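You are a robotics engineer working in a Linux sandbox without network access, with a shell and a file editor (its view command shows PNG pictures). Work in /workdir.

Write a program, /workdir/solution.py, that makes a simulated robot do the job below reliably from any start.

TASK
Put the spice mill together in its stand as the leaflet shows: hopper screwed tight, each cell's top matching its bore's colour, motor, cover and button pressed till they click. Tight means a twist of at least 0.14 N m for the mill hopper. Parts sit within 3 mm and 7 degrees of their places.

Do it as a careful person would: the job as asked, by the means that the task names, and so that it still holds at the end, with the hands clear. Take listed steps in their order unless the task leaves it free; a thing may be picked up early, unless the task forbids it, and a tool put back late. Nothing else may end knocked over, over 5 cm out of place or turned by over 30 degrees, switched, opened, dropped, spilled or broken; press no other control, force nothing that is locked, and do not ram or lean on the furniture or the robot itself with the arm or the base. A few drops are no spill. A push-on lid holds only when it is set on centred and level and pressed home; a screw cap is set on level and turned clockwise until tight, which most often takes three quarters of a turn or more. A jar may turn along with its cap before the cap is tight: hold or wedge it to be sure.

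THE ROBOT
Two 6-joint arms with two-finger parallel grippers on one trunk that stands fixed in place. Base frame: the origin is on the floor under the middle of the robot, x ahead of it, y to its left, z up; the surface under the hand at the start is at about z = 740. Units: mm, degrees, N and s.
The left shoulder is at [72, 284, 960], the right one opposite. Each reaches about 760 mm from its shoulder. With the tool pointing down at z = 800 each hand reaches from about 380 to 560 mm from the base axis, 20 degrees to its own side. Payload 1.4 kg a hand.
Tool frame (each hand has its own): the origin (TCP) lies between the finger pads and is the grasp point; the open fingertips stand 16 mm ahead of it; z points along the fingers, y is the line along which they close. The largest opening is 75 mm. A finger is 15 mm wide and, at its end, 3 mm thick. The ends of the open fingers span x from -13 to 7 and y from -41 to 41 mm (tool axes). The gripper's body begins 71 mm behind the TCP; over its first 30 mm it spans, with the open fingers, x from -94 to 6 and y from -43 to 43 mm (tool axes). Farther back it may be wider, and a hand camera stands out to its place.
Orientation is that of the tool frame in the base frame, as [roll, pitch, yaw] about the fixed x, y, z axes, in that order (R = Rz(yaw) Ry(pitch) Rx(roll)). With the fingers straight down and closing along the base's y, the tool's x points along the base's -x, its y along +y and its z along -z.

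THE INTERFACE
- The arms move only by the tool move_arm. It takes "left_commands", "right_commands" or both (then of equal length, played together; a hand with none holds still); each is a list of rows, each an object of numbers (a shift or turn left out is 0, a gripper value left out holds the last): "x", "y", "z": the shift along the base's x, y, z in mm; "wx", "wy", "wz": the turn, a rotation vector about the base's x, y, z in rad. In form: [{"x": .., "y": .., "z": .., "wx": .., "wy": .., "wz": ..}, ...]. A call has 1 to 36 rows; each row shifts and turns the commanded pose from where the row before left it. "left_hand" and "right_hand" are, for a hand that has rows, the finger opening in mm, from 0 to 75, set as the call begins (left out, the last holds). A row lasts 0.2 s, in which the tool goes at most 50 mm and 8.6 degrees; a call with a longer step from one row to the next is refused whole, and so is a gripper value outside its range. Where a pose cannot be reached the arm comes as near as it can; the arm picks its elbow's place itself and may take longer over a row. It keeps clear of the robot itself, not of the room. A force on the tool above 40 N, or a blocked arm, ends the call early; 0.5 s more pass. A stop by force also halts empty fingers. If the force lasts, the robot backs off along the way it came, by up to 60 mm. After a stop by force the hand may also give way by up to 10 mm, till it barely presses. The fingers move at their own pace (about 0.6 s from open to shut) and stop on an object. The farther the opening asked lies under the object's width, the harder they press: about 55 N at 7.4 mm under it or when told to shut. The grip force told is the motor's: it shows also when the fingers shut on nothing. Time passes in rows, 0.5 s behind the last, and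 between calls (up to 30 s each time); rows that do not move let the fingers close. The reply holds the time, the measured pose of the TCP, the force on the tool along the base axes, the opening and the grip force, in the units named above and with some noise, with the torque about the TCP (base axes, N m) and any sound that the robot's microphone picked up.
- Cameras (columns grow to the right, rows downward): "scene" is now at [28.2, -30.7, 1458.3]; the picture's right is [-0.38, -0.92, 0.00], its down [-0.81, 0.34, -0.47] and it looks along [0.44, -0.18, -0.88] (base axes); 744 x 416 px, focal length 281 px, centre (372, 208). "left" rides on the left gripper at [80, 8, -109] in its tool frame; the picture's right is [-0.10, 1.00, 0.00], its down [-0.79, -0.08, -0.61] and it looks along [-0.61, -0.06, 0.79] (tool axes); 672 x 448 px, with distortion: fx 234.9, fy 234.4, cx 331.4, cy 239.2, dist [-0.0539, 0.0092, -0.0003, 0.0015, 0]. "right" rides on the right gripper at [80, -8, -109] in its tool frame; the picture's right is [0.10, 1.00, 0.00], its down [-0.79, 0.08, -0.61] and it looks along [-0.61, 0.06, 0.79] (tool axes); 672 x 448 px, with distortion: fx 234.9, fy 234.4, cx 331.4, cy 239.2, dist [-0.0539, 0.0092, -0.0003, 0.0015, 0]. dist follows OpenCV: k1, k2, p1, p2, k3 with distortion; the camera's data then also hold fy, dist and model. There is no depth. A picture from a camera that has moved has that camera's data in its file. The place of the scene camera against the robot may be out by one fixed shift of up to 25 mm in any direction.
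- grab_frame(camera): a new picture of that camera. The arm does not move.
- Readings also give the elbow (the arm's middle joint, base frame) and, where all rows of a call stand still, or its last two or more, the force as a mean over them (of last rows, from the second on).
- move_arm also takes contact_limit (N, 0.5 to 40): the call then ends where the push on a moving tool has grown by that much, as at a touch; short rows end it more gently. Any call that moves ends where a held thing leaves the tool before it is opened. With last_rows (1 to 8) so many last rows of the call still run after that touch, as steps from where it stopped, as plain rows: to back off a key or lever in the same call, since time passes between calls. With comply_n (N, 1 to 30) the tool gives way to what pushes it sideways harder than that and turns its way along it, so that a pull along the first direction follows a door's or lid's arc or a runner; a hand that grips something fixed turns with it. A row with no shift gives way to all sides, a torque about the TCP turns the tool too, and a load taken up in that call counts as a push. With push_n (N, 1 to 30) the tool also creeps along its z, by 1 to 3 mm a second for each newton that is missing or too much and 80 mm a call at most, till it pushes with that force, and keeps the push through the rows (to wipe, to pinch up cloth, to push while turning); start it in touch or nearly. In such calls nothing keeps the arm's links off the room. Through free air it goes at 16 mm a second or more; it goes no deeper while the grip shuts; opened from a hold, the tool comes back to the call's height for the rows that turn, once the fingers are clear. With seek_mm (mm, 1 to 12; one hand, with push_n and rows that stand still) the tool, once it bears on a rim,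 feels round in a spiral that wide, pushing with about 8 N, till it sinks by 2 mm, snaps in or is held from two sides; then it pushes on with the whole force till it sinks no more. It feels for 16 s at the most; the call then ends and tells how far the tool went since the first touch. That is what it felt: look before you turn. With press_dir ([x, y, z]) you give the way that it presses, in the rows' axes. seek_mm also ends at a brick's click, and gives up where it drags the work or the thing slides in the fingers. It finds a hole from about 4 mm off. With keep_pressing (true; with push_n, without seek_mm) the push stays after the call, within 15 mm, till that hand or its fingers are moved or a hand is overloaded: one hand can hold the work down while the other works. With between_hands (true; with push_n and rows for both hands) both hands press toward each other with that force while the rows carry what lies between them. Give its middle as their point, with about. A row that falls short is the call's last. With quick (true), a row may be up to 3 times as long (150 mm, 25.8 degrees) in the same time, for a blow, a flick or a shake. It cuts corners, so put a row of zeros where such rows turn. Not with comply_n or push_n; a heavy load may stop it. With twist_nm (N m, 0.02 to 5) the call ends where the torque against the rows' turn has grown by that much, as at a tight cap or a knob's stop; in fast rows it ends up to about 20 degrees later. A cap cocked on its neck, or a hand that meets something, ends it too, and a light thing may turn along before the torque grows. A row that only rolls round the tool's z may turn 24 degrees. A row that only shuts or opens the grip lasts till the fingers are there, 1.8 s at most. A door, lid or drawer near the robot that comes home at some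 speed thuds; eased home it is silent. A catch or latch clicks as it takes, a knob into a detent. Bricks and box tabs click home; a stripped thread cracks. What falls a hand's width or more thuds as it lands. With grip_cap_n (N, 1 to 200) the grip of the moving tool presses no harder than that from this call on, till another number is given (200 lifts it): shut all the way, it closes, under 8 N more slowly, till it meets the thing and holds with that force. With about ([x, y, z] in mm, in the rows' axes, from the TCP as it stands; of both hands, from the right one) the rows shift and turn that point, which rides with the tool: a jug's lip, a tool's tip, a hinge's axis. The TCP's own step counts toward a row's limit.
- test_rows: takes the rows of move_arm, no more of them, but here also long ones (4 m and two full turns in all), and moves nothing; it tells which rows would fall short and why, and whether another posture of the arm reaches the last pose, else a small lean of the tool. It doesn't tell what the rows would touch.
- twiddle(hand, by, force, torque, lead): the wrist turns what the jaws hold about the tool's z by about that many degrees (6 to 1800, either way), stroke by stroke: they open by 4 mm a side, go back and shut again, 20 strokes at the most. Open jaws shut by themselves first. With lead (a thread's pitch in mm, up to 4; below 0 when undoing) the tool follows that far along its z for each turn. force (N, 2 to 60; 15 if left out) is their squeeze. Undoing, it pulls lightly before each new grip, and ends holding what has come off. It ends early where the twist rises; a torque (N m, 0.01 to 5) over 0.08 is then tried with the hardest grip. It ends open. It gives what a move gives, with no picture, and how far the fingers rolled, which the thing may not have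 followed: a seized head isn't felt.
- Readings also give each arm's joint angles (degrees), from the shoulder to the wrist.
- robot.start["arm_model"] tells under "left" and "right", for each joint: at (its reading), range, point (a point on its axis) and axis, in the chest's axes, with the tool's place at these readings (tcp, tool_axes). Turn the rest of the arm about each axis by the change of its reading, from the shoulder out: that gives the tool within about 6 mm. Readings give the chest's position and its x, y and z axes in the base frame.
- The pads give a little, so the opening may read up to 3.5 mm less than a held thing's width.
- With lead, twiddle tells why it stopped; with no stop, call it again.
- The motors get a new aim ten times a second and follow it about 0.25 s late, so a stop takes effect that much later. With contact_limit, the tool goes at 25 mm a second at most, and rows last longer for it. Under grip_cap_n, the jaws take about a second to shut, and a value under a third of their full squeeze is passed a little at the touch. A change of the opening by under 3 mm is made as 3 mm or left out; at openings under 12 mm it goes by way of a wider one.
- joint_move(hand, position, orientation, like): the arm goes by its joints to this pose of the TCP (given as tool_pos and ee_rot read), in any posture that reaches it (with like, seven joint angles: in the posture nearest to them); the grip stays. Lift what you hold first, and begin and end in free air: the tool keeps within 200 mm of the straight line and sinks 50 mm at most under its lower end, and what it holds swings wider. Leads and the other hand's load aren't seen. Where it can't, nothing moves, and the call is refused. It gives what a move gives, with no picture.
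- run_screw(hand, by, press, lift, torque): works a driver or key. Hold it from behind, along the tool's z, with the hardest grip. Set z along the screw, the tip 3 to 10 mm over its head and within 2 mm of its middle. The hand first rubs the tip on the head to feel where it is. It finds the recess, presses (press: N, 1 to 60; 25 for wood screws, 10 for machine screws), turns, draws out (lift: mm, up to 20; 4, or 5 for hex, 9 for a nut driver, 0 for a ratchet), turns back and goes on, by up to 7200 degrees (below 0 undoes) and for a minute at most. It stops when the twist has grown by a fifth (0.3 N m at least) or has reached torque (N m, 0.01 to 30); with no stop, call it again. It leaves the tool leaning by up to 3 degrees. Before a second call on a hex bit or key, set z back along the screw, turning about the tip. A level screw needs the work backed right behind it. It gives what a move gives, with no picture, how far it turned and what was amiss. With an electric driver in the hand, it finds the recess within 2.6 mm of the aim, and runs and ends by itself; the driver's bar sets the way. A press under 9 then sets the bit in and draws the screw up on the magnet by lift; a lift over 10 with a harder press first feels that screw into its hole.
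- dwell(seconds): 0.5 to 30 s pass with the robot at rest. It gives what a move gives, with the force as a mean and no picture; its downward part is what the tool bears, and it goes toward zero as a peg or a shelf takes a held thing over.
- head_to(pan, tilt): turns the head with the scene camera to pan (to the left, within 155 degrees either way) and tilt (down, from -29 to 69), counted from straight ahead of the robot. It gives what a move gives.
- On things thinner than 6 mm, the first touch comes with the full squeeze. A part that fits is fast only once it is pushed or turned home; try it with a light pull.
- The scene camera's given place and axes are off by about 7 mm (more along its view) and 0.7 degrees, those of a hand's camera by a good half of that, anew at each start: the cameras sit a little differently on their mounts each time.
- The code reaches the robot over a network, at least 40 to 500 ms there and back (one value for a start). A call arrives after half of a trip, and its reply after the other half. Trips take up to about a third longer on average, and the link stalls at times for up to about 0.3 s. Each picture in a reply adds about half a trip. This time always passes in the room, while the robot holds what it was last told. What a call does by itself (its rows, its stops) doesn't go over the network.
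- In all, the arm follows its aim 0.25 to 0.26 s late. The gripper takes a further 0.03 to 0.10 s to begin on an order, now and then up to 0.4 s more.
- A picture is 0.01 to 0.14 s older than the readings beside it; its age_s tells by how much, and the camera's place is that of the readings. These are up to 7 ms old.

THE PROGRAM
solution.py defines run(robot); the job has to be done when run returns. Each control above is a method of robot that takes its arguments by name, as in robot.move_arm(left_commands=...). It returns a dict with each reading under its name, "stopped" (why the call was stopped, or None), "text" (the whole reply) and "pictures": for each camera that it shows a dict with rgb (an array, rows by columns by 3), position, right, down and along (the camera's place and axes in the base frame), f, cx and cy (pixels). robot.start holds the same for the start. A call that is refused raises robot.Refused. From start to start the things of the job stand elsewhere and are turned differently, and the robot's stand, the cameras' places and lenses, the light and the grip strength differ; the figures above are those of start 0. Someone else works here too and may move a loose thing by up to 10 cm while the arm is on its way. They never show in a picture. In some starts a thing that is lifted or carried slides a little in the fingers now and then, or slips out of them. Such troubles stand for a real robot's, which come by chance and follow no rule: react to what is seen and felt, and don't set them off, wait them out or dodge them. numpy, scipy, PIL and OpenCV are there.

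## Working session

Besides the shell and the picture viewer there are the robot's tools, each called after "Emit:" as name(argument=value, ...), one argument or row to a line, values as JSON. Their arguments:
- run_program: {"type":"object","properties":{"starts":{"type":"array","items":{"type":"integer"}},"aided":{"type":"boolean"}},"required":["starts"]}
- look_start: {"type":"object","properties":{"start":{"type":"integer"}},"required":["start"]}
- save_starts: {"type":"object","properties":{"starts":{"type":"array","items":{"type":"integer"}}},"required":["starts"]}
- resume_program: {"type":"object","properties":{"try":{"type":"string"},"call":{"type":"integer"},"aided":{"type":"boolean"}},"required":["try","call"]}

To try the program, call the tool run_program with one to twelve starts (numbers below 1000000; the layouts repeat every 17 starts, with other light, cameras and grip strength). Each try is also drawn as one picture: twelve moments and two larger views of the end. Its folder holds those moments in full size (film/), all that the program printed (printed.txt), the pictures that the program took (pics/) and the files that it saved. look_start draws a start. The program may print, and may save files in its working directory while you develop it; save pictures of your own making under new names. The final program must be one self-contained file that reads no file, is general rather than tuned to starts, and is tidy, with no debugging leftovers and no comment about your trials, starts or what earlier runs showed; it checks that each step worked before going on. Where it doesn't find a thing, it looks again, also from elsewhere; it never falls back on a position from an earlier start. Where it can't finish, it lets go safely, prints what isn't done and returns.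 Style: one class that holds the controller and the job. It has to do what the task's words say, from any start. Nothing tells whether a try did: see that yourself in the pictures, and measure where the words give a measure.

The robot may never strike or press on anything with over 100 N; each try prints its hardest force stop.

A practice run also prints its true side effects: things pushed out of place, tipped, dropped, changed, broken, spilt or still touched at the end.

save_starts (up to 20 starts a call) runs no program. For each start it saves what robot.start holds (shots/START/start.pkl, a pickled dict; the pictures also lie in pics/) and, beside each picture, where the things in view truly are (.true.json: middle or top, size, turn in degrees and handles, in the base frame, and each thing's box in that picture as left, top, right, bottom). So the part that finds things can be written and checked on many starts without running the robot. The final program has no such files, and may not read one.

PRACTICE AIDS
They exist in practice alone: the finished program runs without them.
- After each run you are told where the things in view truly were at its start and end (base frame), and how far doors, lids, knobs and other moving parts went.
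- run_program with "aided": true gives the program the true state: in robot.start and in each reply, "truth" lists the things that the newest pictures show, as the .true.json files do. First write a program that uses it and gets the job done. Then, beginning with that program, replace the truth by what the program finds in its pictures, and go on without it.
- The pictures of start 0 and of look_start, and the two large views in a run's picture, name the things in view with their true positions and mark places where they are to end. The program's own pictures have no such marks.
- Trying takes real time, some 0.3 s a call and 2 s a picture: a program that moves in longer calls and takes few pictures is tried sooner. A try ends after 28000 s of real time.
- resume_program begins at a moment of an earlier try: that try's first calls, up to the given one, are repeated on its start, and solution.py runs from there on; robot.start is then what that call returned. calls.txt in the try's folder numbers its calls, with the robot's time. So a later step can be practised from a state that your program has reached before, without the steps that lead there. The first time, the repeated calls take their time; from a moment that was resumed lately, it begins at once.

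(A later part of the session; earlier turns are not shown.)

```bash
cd /workdir && cat src/b_vis.py
```

```text
# ---------------------------------------------------------------- the parts

COLOURS = {
    "table": (105, 130, 105), "black": (34, 37, 33), "grey": (74, 78, 77), "white": (195, 200, 182),
    "red": (148, 48, 38), "orange": (190, 108, 50), "teal": (42, 68, 60), "steel": (135, 133, 117),
    "clear": (118, 133, 118), "quarters": (0, 0, 0), "pale": (105, 106, 97), "maroon": (75, 26, 20),
    "wood": (112, 90, 59), "dull": (76, 89, 70), "shine": (180, 182, 165),
}
MATERIAL = {name: index for index, name in enumerate(COLOURS)}
PALETTE = np.array(list(COLOURS.values()), float)
VAGUE = [MATERIAL[name] for name in ("table", "steel", "dull", "shine", "clear")]

# Turned outlines: radius, height and the material from there to the next point.
PROFILES = {
    "stand": [(0, 0, "grey"), (49.6, 0, "grey"), (50.1, 1.5, "grey"), (46.3, 22, "grey"), (28.5, 22, "black"),
              (26, 8, "grey"), (0, 8, "grey")],
    "foot": [(0, 0, "steel"), (25.5, 0, "dull"), (25.5, 36, "steel"), (21.7, 36, "black"), (21.6, 44, "black"),
             (19.5, 44, "black"), (19.4, 36.2, "steel"), (15.5, 6, "grey"), (0, 6, "grey")],
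    "cone": [(0, 0, "white"), (15, 0, "white"), (15, 5, "white"), (5.7, 20.2, "white"), (3, 20.2, "steel"),
             (3, 44, "orange"), (6, 44, "orange"), (6, 63, "orange"), (4.7, 66, "orange"), (0, 66, "orange")],
    "hopper": [(21.9, 40, "clear"), (25, 40, "clear"), (25, 5.7, "teal"), (25, 0, "teal")],
    "motor": [(0, 0, "black"), (20, 0, "black"), (21, 6.8, "black"), (24.6, 6.8, "black"), (24.6, 10.8, "black"),
              (22, 10.8, "black"), (22, 23.9, "quarters"), (22, 58, "quarters"), (0, 58, "quarters")],
    "cell": [(0, 0, "steel"), (4.8, 0, "white"), (7, 0, "white"), (7, 34.5, "red"), (7, 49, "red"),
             (2.2, 49, "steel"), (2.2, 50, "steel"), (0, 50, "steel")],
    "cover": [(0, 72, "black"), (23.5, 72, "black"), (23.5, 0, "steel"), (25.5, 0, "steel"), (25.5, 73.7, "steel"),
              (3.9, 73.7, "black"), (3.9, 82, "black"), (0, 82, "black")],
    "button": [(0, 0, "black"), (12, 0, "black"), (12, 13.6, "black"), (0, 14, "black")],
}
OUTLINES = {name: np.array([point[:2] for point in points], float) for name, points in PROFILES.items()}
SKINS = {name: np.array([MATERIAL[point[2]] for point in points]) for name, points in PROFILES.items()}
RADIUS = {name: outline[:, 0].max() for name, outline in OUTLINES.items()}
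HEIGHT = {name: outline[:, 1].max() for name, outline in OUTLINES.items()}
BORE_RADIUS = 7.8
BORES = 11.9 * np.array([[1, 0], [-1, 0], [0, 1], [0, -1]])     # in the motor's frame: two red, two white


def kind(name):
    return name.rstrip("0123456789")


def middle(name, pose):
    return apply(pose, [0, 0, HEIGHT[kind(name)] / 2])


def rims(name):
    """Points round the cylinder that holds a part, in its frame."""
    radius, height = RADIUS[kind(name)], HEIGHT[kind(name)]
    return np.array([(radius * np.cos(a), radius * np.sin(a), z) for a in np.arange(12) * np.pi / 6
                     for z in (0, height / 2, height)])


def cast(bodies, eye, rays):
    """Distance and material of the first surface on each ray; bodies are (name, pose) pairs."""
    nearest, material = np.full(len(rays), np.inf), np.zeros(len(rays), int)
    for name, pose in bodies:
        origin, along = apply(inv(pose), eye), rays @ pose[:3, :3]
        (r0, z0), (r1, z1) = OUTLINES[name][:-1].T, OUTLINES[name][1:].T
        z1 = z1 + 1e-3 * (z1 == z0)
        slope = (r1 - r0) / (z1 - z0)
        radius, growth = r0 + slope * (origin[2] - z0), slope * along[:, 2:]
        a = (along[:, :2] ** 2).sum(1)[:, None] - growth ** 2
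        b = (along[:, :2] @ origin[:2])[:, None] - radius * growth
        with np.errstate(all="ignore"):
            root = np.sqrt(b * b - a * (origin[:2] @ origin[:2] - radius ** 2))
            reach = np.stack([(-b - root) / a, (root - b) / a])
            share = (origin[2] + reach * along[:, 2:] - z0) / (z1 - z0)
            reach = np.where((share >= 0) & (share <= 1) & (reach > 0), reach, np.inf).min(0)
        first = np.flatnonzero(reach.min(1) < nearest)
        nearest[first], piece, along = reach[first].min(1), reach[first].argmin(1), along[first]
        skin, spot = SKINS[name][piece], origin[:2] + nearest[first, None] * along[:, :2]
        if name == "cover":
            normal = unit(np.c_[unit(spot), -slope[piece]])
            mirrored = (along - 2 * (along * normal).sum(1)[:, None] * normal) @ pose[2, :3]
            shades = np.array([MATERIAL[shade] for shade in ("dull", "steel", "shine")])
            skin = np.where(skin == MATERIAL["steel"], shades[np.digitize(mirrored, [-0.2, 0.65])], skin)
        if name == "motor":
            red = abs(spot[:, 0]) > abs(spot[:, 1])
            bore = norm(spot[:, None] - BORES, axis=2).min(1) < BORE_RADIUS
            shades = np.array([MATERIAL[shade] for shade in ("white", "red", "pale", "maroon")])
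            skin = np.where(skin == MATERIAL["quarters"], shades[red + 2 * bore], skin)
        material[first] = skin
    return nearest, material


def wire(name, eye, pitch):
    """Points and tangents, about pitch apart, on a part's rims and on its silhouette as seen from eye."""
    points, tangents = [], []

    def ring(radius, height, centre=(0, 0)):
        angles = np.linspace(0, 2 * np.pi, int(np.clip(2 * np.pi * radius / pitch, 6, 90)), endpoint=False)
        points.append(np.c_[centre + radius * np.c_[np.cos(angles), np.sin(angles)], np.full(len(angles), height)])
        tangents.append(np.c_[-np.sin(angles), np.cos(angles), 0 * angles])

    def line(bearing, low, high):
        ends = np.array([[r * np.cos(bearing), r * np.sin(bearing), z] for r, z in (low, high)])
        count = int(min(norm(ends[1] - ends[0]) / pitch, 30))
        points.append(ends[0] + (np.arange(count)[:, None] + 0.5) / max(count, 1) * (ends[1] - ends[0]))
        tangents.append(np.tile(unit(ends[1] - ends[0]), (count, 1)))

    outline, skin = OUTLINES[name], SKINS[name]
    for radius, height in outline[outline[:, 0] > 0]:
        ring(radius, height)
    for low, high in zip(outline, outline[1:]):
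        if high[1] - low[1] > 2:
            touch = (low[0] + (high[0] - low[0]) / (high[1] - low[1]) * (eye[2] - low[1])) / max(norm(eye[:2]), 1e-6)
            for side in (-1, 1) if abs(touch) < 1 else ():
                line(np.arctan2(eye[1], eye[0]) + side * np.arccos(touch), low, high)
    if name == "motor":
        for quarter, centre in enumerate(BORES):
            ring(BORE_RADIUS, HEIGHT[name], centre)
            line((quarter + 0.5) * np.pi / 2, outline[-3], outline[-2])
            line((quarter + 0.5) * np.pi / 2, (11, HEIGHT[name]), outline[-2])
    return np.vstack(points), np.vstack(tangents)


# ---------------------------------------------------------------- pictures

FINGER = np.array([[-47.1, 1.8, -31.7], [-5.9, -0.2, 15.45], [6.8, 0, 16.1], [6.46, 2.86, 16.26],
                   [6.6, 7.5, -10.55], [6.9, 23.9, -50.6], [8, 26, -62], [-75, 3, -62]])
PALM = np.array([[x, y, z] for x in (-94, 8) for y in (-46, 46) for z in (-62, -75)], float)


def finger(gap, side):
    return (FINGER + [0, gap / 2, 0]) * [1, side, 1]


def camera_pose(picture):
    axes = np.c_[picture["right"], picture["down"], picture["along"]]
    return frame(picture["position"], Rotation.from_matrix(axes).as_matrix())


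def make_view(picture, pose):
    """A picture with its camera's pose, ready for matching."""
    rgb = np.asarray(picture["rgb"], np.float32)
    rgb = rgb * np.float32(115 / np.clip(np.median(rgb.mean(2)), 50, 160))
    blind = np.pad(np.zeros(np.subtract(rgb.shape[:2], 6), np.uint8), 3, constant_values=1)
    return SimpleNamespace(
        pose=pose, eye=pose[:3, 3], rgb=rgb, sharp=cv2.GaussianBlur(rgb, (0, 0), 0.7), blind=blind,
        focal=np.array([picture["f"], picture.get("fy", picture["f"])]), size=np.array(rgb.shape[1::-1]),
        centre=np.array([picture["cx"], picture["cy"]]), lens=np.array(picture.get("dist", np.zeros(5)), float))


def project(view, points):
    local = (points - view.eye) @ view.pose[:3, :3]
    x, y = np.moveaxis(local[..., :2] / np.maximum(local[..., 2:], 5), -1, 0)
    k1, k2, p1, p2, _ = view.lens
    r = np.minimum(x * x + y * y, 6)
    gain = 1 + k1 * r + k2 * r * r
    bent = np.stack([x * gain + 2 * p1 * x * y + p2 * (r + 2 * x * x),
                     y * gain + 2 * p2 * x * y + p1 * (r + 2 * y * y)], -1)
    return view.centre + view.focal * bent


def rays_through(view, pixels):
    flat = ((np.reshape(pixels, (-1, 1, 2)) - view.centre) / view.focal).astype(float)
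    flat = cv2.undistortPoints(flat, np.eye(3), view.lens)[:, 0]
    return unit(np.c_[flat, np.ones(len(flat))]) @ view.pose[:3, :3].T


def indices(view, pixels):
    """Row and column indices of pixels, kept inside the picture."""
    whole = np.clip(np.rint(pixels), 0, view.size - 1).astype(int)
    return whole[..., 1], whole[..., 0]


def sees(view, points):
    return (view.blind[indices(view, project(view, points))] == 0) & ((points - view.eye) @ view.pose[:3, 2] > 20)


def hide(view, points, margin=2):
    """Mark the convex hull of points as not to be used."""
    hull = cv2.convexHull(np.rint(np.clip(project(view, points), -2000, 2000)).astype(np.int32))
    cv2.fillConvexPoly(view.blind, hull, 1)
    cv2.polylines(view.blind, [hull], True, 1, 2 * margin)


def edge_normals(view, points, tangents):
    pixels = project(view, points)
    return pixels, unit(project(view, points + 0.05 * tangents) - pixels)[:, ::-1] * [-1, 1]


def visible_edges(view, bodies, others=(), spacing=3.0):
    """Visible edge points of bodies, their pixels and normals, and the colour step expected across each."""
    points, tangents = [], []
    for name, pose in bodies:
        eye = apply(inv(pose), view.eye)
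        spots, ways = wire(name, eye, spacing * norm(eye - [0, 0, HEIGHT[name] / 2]) / view.focal[0])
        points.append(apply(pose, spots))
        tangents.append(ways @ pose[:3, :3].T)
    points, tangents, scene = np.vstack(points), np.vstack(tangents), [*bodies, *others]
    sight = points - view.eye
    shown = sees(view, points) & (cast(scene, view.eye, unit(sight))[0] > norm(sight, axis=1) - 0.7)
    points = points[shown]
    pixels, normals = edge_normals(view, points, tangents[shown])
    if not len(points):
        return points, pixels, normals, points
    before, after = (cast(scene, view.eye, rays_through(view, pixels + side * normals))[1] for side in (-1.2, 1.2))
    step = PALETTE[after] - PALETTE[before]
    step[np.isin(before, VAGUE) & np.isin(after, VAGUE)] = 0
    return points, pixels, normals, step


def response(gradient, step):
    """How strongly colour gradients answer to the steps expected there."""
    size = np.sqrt((gradient ** 2).sum(-1))
    return np.where(step.any(-1), np.maximum((gradient * unit(step)).sum(-1), 0.25 * size), 0.7 * size)


def nearest_edges(view, pixels, normals, step, span):
    """For each point, the offset along its normal to the likeliest edge, and that edge's strength (0 to 1)."""
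    offsets = np.arange(-np.ceil(2 * span) - 1, np.ceil(2 * span) + 1.1, 0.5)
    spots = (pixels[:, None] + normals[:, None] * offsets[:, None]).astype(np.float32)
    colours = cv2.remap(view.sharp, spots[..., 0], spots[..., 1], cv2.INTER_CUBIC, None, cv2.BORDER_REPLICATE)
    rise = response(colours[:, 2:] - colours[:, :-2], step[:, None])
    left, middle, right = rise[:, :-2], rise[:, 1:-1], rise[:, 2:]
    strength = middle ** 2 / (middle ** 2 + 8 ** 2) * (middle >= left) * (middle > right)
    place = offsets[2:-2] + 0.25 * np.clip((left - right) / np.minimum(left - 2 * middle + right, -1e-6), -1, 1)
    best = np.arange(len(pixels)), (strength * np.exp(-0.5 * (place / span) ** 2)).argmax(1)
    return place[best], strength[best]


def likely_shifts(view, points, normals, step, shifts, count):
    """The few well separated shifts of edge points that fit the picture best."""
    soft = cv2.GaussianBlur(view.rgb, (0, 0), 1.3)
    across, down = (cv2.Sobel(soft, cv2.CV_32F, *order) / 8 for order in ((1, 0), (0, 1)))
    some = slice(None, None, len(points) // 150 + 1)
    points, normals, step = points[some], normals[some].astype(np.float32), step[some].astype(np.float32)
    weight, scores = np.where(step.any(1), 1, 0.6), []
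    for part in np.array_split(shifts, len(shifts) // 2000 + 1):
        at = indices(view, project(view, points + part[:, None]))
        rise = response(across[at] * normals[:, :1] + down[at] * normals[:, 1:], step)
        scores.append(np.where(view.blind[at], 0.3, rise / (rise + 7)) @ weight)
    scores, best = np.concatenate(scores), []
    spots = points.mean(0) + shifts
    size = np.ptp(project(view, points), axis=0).max() / 2
    places = np.c_[project(view, spots), 2 * size * np.log(norm(spots - view.eye, axis=1))]
    for _ in range(count):
        best.append(shifts[scores.argmax()])
        scores[norm(places - places[scores.argmax()], axis=1) < 4] = -1
    return best


def shift_grid(view, point, spread):
    """Shifts of a point that cover a position covariance in steps of about two pixels."""
    distance = norm(point - view.eye)
    sight = (point - view.eye) / distance
    side = unit(np.cross(view.pose[:3, 1], sight))
    axes, steps = np.array([side, np.cross(sight, side), sight]), distance / view.focal[0] * np.array([2, 2, 10])
    counts = np.minimum(2.7 * np.sqrt(np.diag(axes @ spread @ axes.T)) / steps, 40).astype(int)
    shifts = np.stack(np.meshgrid(*(np.arange(-n, n + 1) for n in counts)), -1).reshape(-1, 3) * steps @ axes
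    wider = spread + axes.T @ np.diag(steps ** 2 / 16) @ axes
    return shifts[((shifts @ inv(wider)) * shifts).sum(1) < 8]


def edge_slopes(view, points, normals, pivot):
    """How edge points move along their normals as their body shifts and turns about a pivot."""
    pixels = project(view, points)
    slope = np.stack([((project(view, points + 0.01 * axis) - pixels) * normals).sum(1) for axis in np.eye(3)], 1)
    return 100 * np.c_[slope, np.radians(np.cross(points - pivot, slope))]


def refine(view, group, start, guess, pivot, prior, others, spans):
    """Pull a group of parts from a start onto the nearest edges: pose, match (0 to 1), merit, covariance."""
    pose, local = start, apply(inv(guess), pivot)
    for span in spans:
        points, pixels, normals, step = visible_edges(view, [(name, pose @ place) for name, place in group], others)
        if len(points) < 10:
            return pose, 0.0, -1.0, inv(prior)
        miss, strength = nearest_edges(view, pixels, normals, step, span)
        slopes, trust = edge_slopes(view, points, normals, apply(pose, local)), np.where(step.any(1), 1, 0.5)
        gone = offset(guess @ frame(local), pose @ frame(local))
        noise, change = max(0.45 * span, 0.4), np.zeros(6)
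        for _ in range(4):
            rest = miss - slopes @ change
            weight = strength * trust / (noise ** 2 + rest ** 2) / 2
            information = slopes.T * weight @ slopes + prior
            change = np.linalg.solve(information, slopes.T @ (weight * miss) - prior @ gone)
        pose = moved(pose, change, apply(pose, local))
    match = (strength * np.exp(-0.5 * (rest / 0.8) ** 2)) @ trust / trust.sum()
    return pose, match, match - 0.004 * gone @ prior @ gone, inv(information)


def fit(view, group, guess, spread, others=(), tries=6):
    """The pose of a rigid group of (name, pose in the group) near a guess, whose covariance is spread."""
    pivot = np.mean([apply(guess @ place, [0, 0, HEIGHT[name] / 2]) for name, place in group], 0)
    points, _, normals, step = visible_edges(view, [(name, guess @ place) for name, place in group], others)
    if len(points) < 10:
        return guess, 0.0, spread
    prior = inv(spread)
    starts = likely_shifts(view, points, normals, step, shift_grid(view, pivot, spread[:3, :3]), tries)
    fits = [refine(view, group, frame(start) @ guess, guess, pivot, prior, others, (3, 2, 1.5, 1))
            for start in starts]
    best = max(fits, key=lambda result: result[2])[0]
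    pose, match, _, spread = refine(view, group, best, guess, pivot, prior, others, (1, 0.8))
    return pose, match, spread


def calibrate(view, gap):
    """The pose of a hand's camera in its tool frame, from the outline of the fingers."""
    points, tangents = [], []
    for side in (-1, 1):
        corners = finger(gap, side)
        for low, high, count in zip(corners, corners[1:], (16, 3, 1, 8, 14)):
            points.append(low + np.linspace(0.1, 1, count + 2)[1:-1, None] * (high - low))
            tangents.append(np.tile(unit(high - low), (count, 1)))
    points, tangents = np.vstack(points), np.vstack(tangents)
    axes, step = view.pose[:3, :3], np.zeros_like(points)
    spread = axes @ np.diag([4.0, 4, 8]) ** 2 @ axes.T
    shifts = np.vstack([shift_grid(view, points.mean(0), spread) + axes @ [x, y, z]
                        for x in (0, 0.6) for y in (0, 0.6) for z in (-2, 0, 2)])
    error = likely_shifts(view, points, edge_normals(view, points, tangents)[1], step, shifts, 1)[0]
    for span in (1.5, 1, 1, 0.8):
        pixels, normals = edge_normals(view, points + error, tangents)
        miss, strength = nearest_edges(view, pixels, normals, step, span)
        slopes = edge_slopes(view, points + error, normals, view.eye)[:, :3]
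        weight = strength / (0.15 * span ** 2 + miss ** 2)
        error = error + np.linalg.solve(slopes.T * weight @ slopes + inv(spread), slopes.T @ (weight * miss))
    return frame(-error) @ view.pose, np.mean(strength * np.exp(-0.5 * miss ** 2))
```

```bash
cd /workdir && cat src/c_find.py; cat src/d_plan.py
```

```text
# ---------------------------------------------------------------- finding things anywhere on the table

TONES = np.array([[0.17, 0.17, 0.17], [-1.75, 3.5, -1.75], [0.75, 0, -0.75]], np.float32)  # light, green, warm
MERIT = {"motor": 0.62, "stand": 0.58, "button": 0.7, "cell": 0.58, "cone": 0.55, "foot": 0.66, "hopper": 0.53,
         "cover": 0.62}                         # the least that counts as found
TILE = 150
GRID = np.stack(np.mgrid[100:860:10, -850:660:10, TABLE:TABLE + 400:10], -1)
REST = 8                                        # height of a cell's underside on its wooden rest


def tones(rgb):
    return np.log(np.asarray(rgb, np.float32) + 15) @ TONES.T


def tamed(difference):
    """A difference of tones as its direction and its size, neither of which grows past a bound."""
    size = (difference ** 2).sum(-1, keepdims=True)
    return np.dstack([difference / np.sqrt(size + 0.25), 1.3 * size / (size + 0.06)]).astype(np.float32)


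def contrast(view):
    """How each pixel differs in tone from the bare table around it, and which pixels show bare table."""
    tone = tones(view.sharp)
    bare = (tone[..., 1] > 0.4) & (view.blind == 0)
    usual = np.median(tone[bare], 0) if bare.any() else tones(COLOURS["table"])
    possible = (abs(tone - usual) < [0.5, 0.28, 0.25]).all(2) & (view.blind == 0)
    table, allowed = usual, np.array([0.35, 0.2, 0.15])
    for _ in range(3):
        weight = ndimage.binary_opening((abs(tone - table) < allowed).all(2) & possible, iterations=3)
        weight = weight.astype(np.float32)[..., None]
        blurred = cv2.GaussianBlur(np.dstack([tone * weight, weight]), (0, 0), 12)
        table, allowed = (blurred[..., :3] + 1e-4 * usual) / (blurred[..., 3:] + 1e-4), np.array([0.15, 0.16, 0.12])
    return tamed(tone - table), (abs(tone - table) < allowed).all(2) & possible


def standing(part):
    return [shift(z=TABLE) @ turn(z=yaw) for yaw in range(0, 180, 20 if part == "motor" else 180)]


def toppled(part):
    return [shift(z=TABLE + RADIUS[part]) @ turn(z=yaw) @ turn(y=90) @ shift(z=-HEIGHT[part] / 2)
            for yaw in range(0, 360, 15)]


def attitudes(part):
    """The ways a part may rest at the table's origin as it is laid out."""
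    if part == "cell":
        return [shift(z=REST) @ pose for pose in toppled(part)]
    return toppled(part) if part == "cover" else standing(part)


def upset(part):
    """The other ways it may rest there."""
    inverted = [shift(z=TABLE + HEIGHT[part]) @ turn(x=180)]
    return inverted + standing(part) * (part in ("cell", "cover")) + toppled(part) * (part not in ("stand", "cover"))


def variants(name, pose, flips):
    """The poses that are easily mistaken for this one: end for end, and for the motor turned about its axis."""
    centre = shift(z=HEIGHT[kind(name)] / 2)
    return [pose @ centre @ turn(x=flip) @ turn(z=spin) @ inv(centre)
            for flip in (0, 180)[:1 + flips] for spin in range(0, 180, 20 if name == "motor" else 180)]


def on_rest(name, pose):
    return kind(name) == "cell" and abs(pose[2, 2]) < 0.7 and 4 < middle(name, pose)[2] - TABLE - RADIUS["cell"] < 25


def render(view, bodies, margin):
    """The top left pixel of a patch round bodies, and the material seen at each half pixel of it."""
    corners = project(view, np.vstack([apply(pose, rims(name)) for name, pose in bodies]))
    low, high = np.floor(corners.min(0)) - margin, np.ceil(corners.max(0)) + margin
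    pixels = np.stack(np.meshgrid(*(np.arange(a - 0.25, b + 0.5, 0.5) for a, b in zip(low, high))), -1)
    return low.astype(int), cast(bodies, view.eye, rays_through(view, pixels))[1].reshape(pixels.shape[:2])


def similarity(window, usable, pattern, mask):
    """How alike a masked pattern and the usable pixels at each place of a window are (1 at best)."""
    def correlate(image, kernel):
        return cv2.matchTemplate(image, kernel, cv2.TM_CCORR)

    window, pattern = window * usable[..., None], pattern * mask[..., None]
    area = correlate(usable, mask) + 1
    seen = np.dstack([correlate(layer, mask) / area for layer in cv2.split(window)])
    drawn = np.dstack([correlate(usable, layer) / area for layer in cv2.split(pattern)])
    power = (correlate((window ** 2).sum(2), mask) + correlate(usable, (pattern ** 2).sum(2))) / area
    common = correlate(window, pattern) / area - (seen * drawn).sum(2)
    spread = power - (seen ** 2 + drawn ** 2).sum(2) + 2 * ((seen - drawn) ** 2).sum(2)
    return 2 * common / (spread + 0.01) * np.clip(1.25 * area / mask.sum(), 0, 1)


def likeness(view, difference, bodies, reach):
    """How well bodies, shifted level by up to about reach, explain the tones: (0 to 1, shift) for the best few."""
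    (name, pose), anchor = bodies[0], middle(*bodies[0])
    pixel = project(view, anchor)
    span = int(abs(project(view, anchor + reach * np.eye(3)[:2]) - pixel).sum(0).max()) + 1
    corner, material = render(view, bodies, 4)
    colours, border, bonus = PALETTE[material].astype(np.float32), 7, 0
    if on_rest(name, pose):
        colours[material == 0], border, bonus = COLOURS["wood"], 5, 0.2
    pattern = tamed(tones(cv2.GaussianBlur(colours, (0, 0), 1.6)[::2, ::2]) - tones(COLOURS["table"]))
    mask = ndimage.binary_dilation(material > 0, iterations=border)[::2, ::2].astype(np.float32)
    left, top = corner - span
    cut = np.float32([[1, 0, -left], [0, 1, -top]]), np.add(mask.shape[::-1], 2 * span)
    usable = cv2.warpAffine(1 - view.blind, *cut).astype(np.float32)
    score = similarity(cv2.warpAffine(difference, *cut), usable, pattern, mask)
    peaks = np.argwhere((score == cv2.dilate(score, np.ones((5, 5)))) & (score > 0.3))
    if not len(peaks):
        return []
    rays = rays_through(view, pixel + peaks[:, ::-1] - span)
    shifts = view.eye + rays * (anchor[2] - view.eye[2]) / rays[:, 2:] - anchor
    return sorted(zip(score[tuple(peaks.T)] + bonus, shifts), key=lambda peak: -peak[0])[:5]


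def rated(view, group, score, pose):
    """A likeness joined with how well the edges fit there, and the pose at which they do."""
    pose, match, _ = fit(view, group, pose, np.diag([3, 3, 0.01, 0.01, 0.01, 5]) ** 2, tries=1)
    return 0.6 * score + 0.4 * match, pose


def search(view, difference, group, poses):
    """Where on the table a group of parts seems to be, in one of the given poses: (merit, pose) pairs."""
    name = group[0][0]

    def near(pose, reach):
        bodies = [(part, pose @ place) for part, place in group]
        return [(score, frame(way) @ pose) for score, way in likeness(view, difference, bodies, reach)]

    def distinct(hits, count):
        best = []
        for score, pose in sorted(hits, key=lambda hit: -hit[0]):
            if len(best) < count and all(norm(middle(name, pose) - middle(name, other)) > 22 for _, other in best):
                best.append((score, pose))
        return best

    hits, best = [], []
    for spot in np.mgrid[240:700:TILE, -650:450:TILE, TABLE:TABLE + 1].reshape(3, -1).T:
        sight = spot - view.eye
        if 150 < norm(sight) < -3 * sight[2] and angle(sight, view.pose[:3, 2]) < 55:
            hits += [hit for pose in shift(*spot[:2]) @ np.array(poses) for hit in near(pose, TILE / 2)]
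    for _, rough in distinct(hits, 10):
        best += [hit for pose in shift(*middle(name, rough)[:2]) @ np.array(poses) for hit in near(pose, 8)]
    return [rated(view, group, *hit) for hit in distinct(best, 7)]


def silhouette(view, name, pose, margin):
    """The pixels that a part covers, with a margin."""
    mask = np.zeros(view.blind.shape, np.uint8)
    hull = cv2.convexHull(np.rint(project(view, apply(pose, rims(name)))).astype(np.int32))
    cv2.fillConvexPoly(mask, hull, 1)
    return cv2.polylines(mask, [hull], True, 1, 2 * margin) > 0


def chart(view, difference, free):
    """From the pixels that show free table: the distance to foreign things in GRID, and the room on the table."""
    wood = tamed(tones([[COLOURS["wood"]]]) - tones(COLOURS["table"]))
    flat = ndimage.binary_dilation(ndimage.binary_opening(norm(difference - wood, axis=2) < 0.3), iterations=5)
    taken = ndimage.binary_closing(ndimage.binary_opening(~free), iterations=2, border_value=1)
    at = indices(view, project(view, GRID))
    ground = ndimage.binary_opening(~taken[at][..., 0], iterations=3)
    table = np.zeros(ground.shape, np.uint8)
    cv2.fillConvexPoly(table, cv2.convexHull(np.argwhere(ground)[:, ::-1].astype(np.int32)), 1)
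    raised = (taken & ~flat)[at] & ndimage.binary_erosion(table, iterations=2, border_value=0)[..., None]
    solid = np.logical_and.accumulate(raised & (GRID[..., 2] < TABLE + 200), 2)
    solid[-1] = True
    return ndimage.distance_transform_edt(~solid, 10) - 5, ndimage.distance_transform_edt(~taken[at][..., 0], 10) - 5


def halved(view):
    """A view at half its resolution."""
    small = {key: cv2.resize(getattr(view, key), None, fx=0.5, fy=0.5, interpolation=cv2.INTER_AREA)
             for key in ("rgb", "sharp", "blind")}
    small.update(focal=view.focal / 2, centre=view.centre / 2 - 0.25, size=view.size // 2)
    return SimpleNamespace(**{**vars(view), **small})


# ---------------------------------------------------------------- bulk and grasps

# Balls (x, y, z, radius) that cover the links, each in the frame of its joint, and the gripper in the tool frame.
ARM = {1: np.array([[0, 0, 190, 50], [0, 0, 264, 50]]),
       2: np.array([[-15 * step, 0, 61 * step, 50] for step in (1, 2, 3, 4)]),
       3: np.array([[0, 0, 74, 45], [-45, 0, 74, 34], [-75, 0, 74, 34]]),
       4: np.array([[0, 35, 0, 45]])}
GRIPPER = np.array(
    [[x, y, -85, 21] for x in (-78, -44, -10) for y in (-28, 0, 28)]
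    + [[-44, 0, z, 38] for z in (-120, -150)] + [[10, 0, -115, 15], [45, 0, -115, 15], [84, 0, -115, 21]], float)
BULK = {**HEIGHT, "cover": 74}                  # heights to keep clear of
ANCHOR = np.array([0.0, 0, 8])                  # the point between the pads that is put on a part's axis
WALL = 37                                       # radius of the middle of the stand's wall
GRIP_HEIGHT = {"stand": 18, "foot": 29, "cone": 51, "hopper": 23, "motor": 38, "cell": 43, "cover": 48, "button": 0}
WIDTH = {"stand": 22, "foot": 51, "cone": 12, "hopper": 50, "motor": 44.4, "cell": 14, "cover": 51, "button": 24}
OPENING = {"stand": 38, "foot": 75, "cone": 40, "hopper": 75, "motor": 72, "cell": 30, "cover": 75, "button": 50}


def lying(pose):
    return abs(pose[2, 2]) < 0.7


def lower_end(name, pose):
    return apply(pose, [0, 0, HEIGHT[kind(name)] * (pose[2, 2] < 0)])


def hand_balls(gap, load=None):
    """Balls (x, y, z, radius) in the tool frame that cover the hand and its load, a (name, pose) pair."""
    balls = [GRIPPER]
    for side in (-1, 1):
        back, heel, tip, edge, waist, knuckle, root, far = finger(gap, side)
        for ends in ((heel, back), (tip, edge), (edge, waist), (waist, knuckle), (back, far),
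                     (heel + [0, 3 * side, 0], (root + far) / 2)):
            balls.append(np.c_[np.linspace(*ends, 5), np.zeros(5)])
    if load:
        balls.append(np.pad(apply(load[1], rims(load[0])), ((0, 0), (0, 1))))
    return np.vstack(balls)


def arm_balls(hand, joints, carried):
    """Centres and radii of balls that cover an arm and the balls it carries, for a stack of joint angles."""
    frames = chain(hand, joints)
    sets = [*ARM.items(), (6, carried)]
    return (np.concatenate([apply(frames[:, link], balls[:, :3]) for link, balls in sets], 1),
            np.concatenate([balls[:, 3] for _, balls in sets]))


def distance_to_body(points):
    """Signed distance of points from the table and the robot's base plate, shoulders and neck."""
    x, y, z = np.moveaxis(points, -1, 0)
    return np.minimum.reduce([z - TABLE + 2, np.maximum(z - 858, x - 168), np.hypot(x, y) - 45,
                              np.maximum(np.hypot(x - SHOULDER[0], abs(y) + SHOULDER[1]) - 75, z - 1000)])


def distance_to(name, pose, points):
    """Signed distance of points from the cylinder round a part."""
    local = apply(inv(pose), points)
    out = np.hypot(local[..., 0], local[..., 1]) - RADIUS[kind(name)]
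    over = np.maximum(-local[..., 2], local[..., 2] - BULK[kind(name)])
    return np.hypot(np.maximum(out, 0), np.maximum(over, 0)) + np.minimum(np.maximum(out, over), 0)


def backed(tool, distance):
    """The tool drawn back and up from a grasp, within the plane of its pads."""
    across, along = tool[..., :3, 1], tool[..., :3, 2]
    result = np.array(tool)
    result[..., :3, 3] += distance * unit(unit(UP - across * across[..., 2:]) - along)
    return result


def grasp(name, pose, height, yaw, pitch, lean=0, side=0):
    """The tool pose that holds a part at a height on its axis, raised till the tips clear what it rests on."""
    part = kind(name)
    floor = TABLE + (12 if part == "stand" else REST + 1 if on_rest(name, pose) else 1)
    plane = frame(apply(pose, [0, 0, height])) @ turn(z=yaw) @ shift(y=side) @ turn(x=lean)
    tool = plane @ turn(y=180 - pitch) @ frame(-ANCHOR)
    tips = apply(tool, np.vstack([finger(OPENING[part], way)[:4] for way in (-1, 1)]))
    return frame(plane[:3, 2] * max(floor - tips[:, 2].min(), 0) / plane[2, 2]) @ tool


def grip_height(name, end_up):
    """Where on its axis a part is held, if its top (end_up 1) or its bottom (-1) is to point up."""
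    return GRIP_HEIGHT[kind(name)] if end_up > 0 else HEIGHT[kind(name)] - GRIP_HEIGHT[kind(name)]


def grasps(name, pose, end_up):
    """Tool poses that would hold a part where it rests, and what speaks against each."""
    part, yaw, height = kind(name), heading(pose[:3, 2]), grip_height(name, end_up)
    if on_rest(name, pose):
        ways = [(HEIGHT[part] / 2, yaw + flip, pitch, 0, 0) for flip in (0, 180) for pitch in (0, 10, 20, 30)]
    elif lying(pose):
        ways = [(height, yaw + flip, pitch, lean, 0) for flip in (0, 180) for pitch in range(-30, 51, 10)
                for lean in (range(-32, 33, 8) if RADIUS[part] > 20 else (0,))]
    else:
        height = max(height, HEIGHT[part] - height) if pose[2, 2] * end_up < 0 and part == "cell" else height
        ways = [(height, yaw, pitch, 0, side) for yaw in range(0, 360, 10)
                for pitch in (0, 10, 20, 30, 38, 45, 50, 55, 60)
                for side in ((-WALL, WALL) if part == "stand" else (0,))]
    return (np.array([grasp(name, pose, *way) for way in ways]),
            np.array([(pitch / 40) ** 2 + (lean / 20) ** 2 for _, _, pitch, lean, _ in ways]))


def squeezed(name, place):
    """A part's pose in the tool frame once the pads have centred it."""
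    if kind(name) == "stand":
        return place
    centre, axis = middle(name, place), place[:3, 2]
    return moved(place, np.r_[0, -centre[1], 0, swing(axis, unit(axis * [1, 0, 1]))], centre)
```

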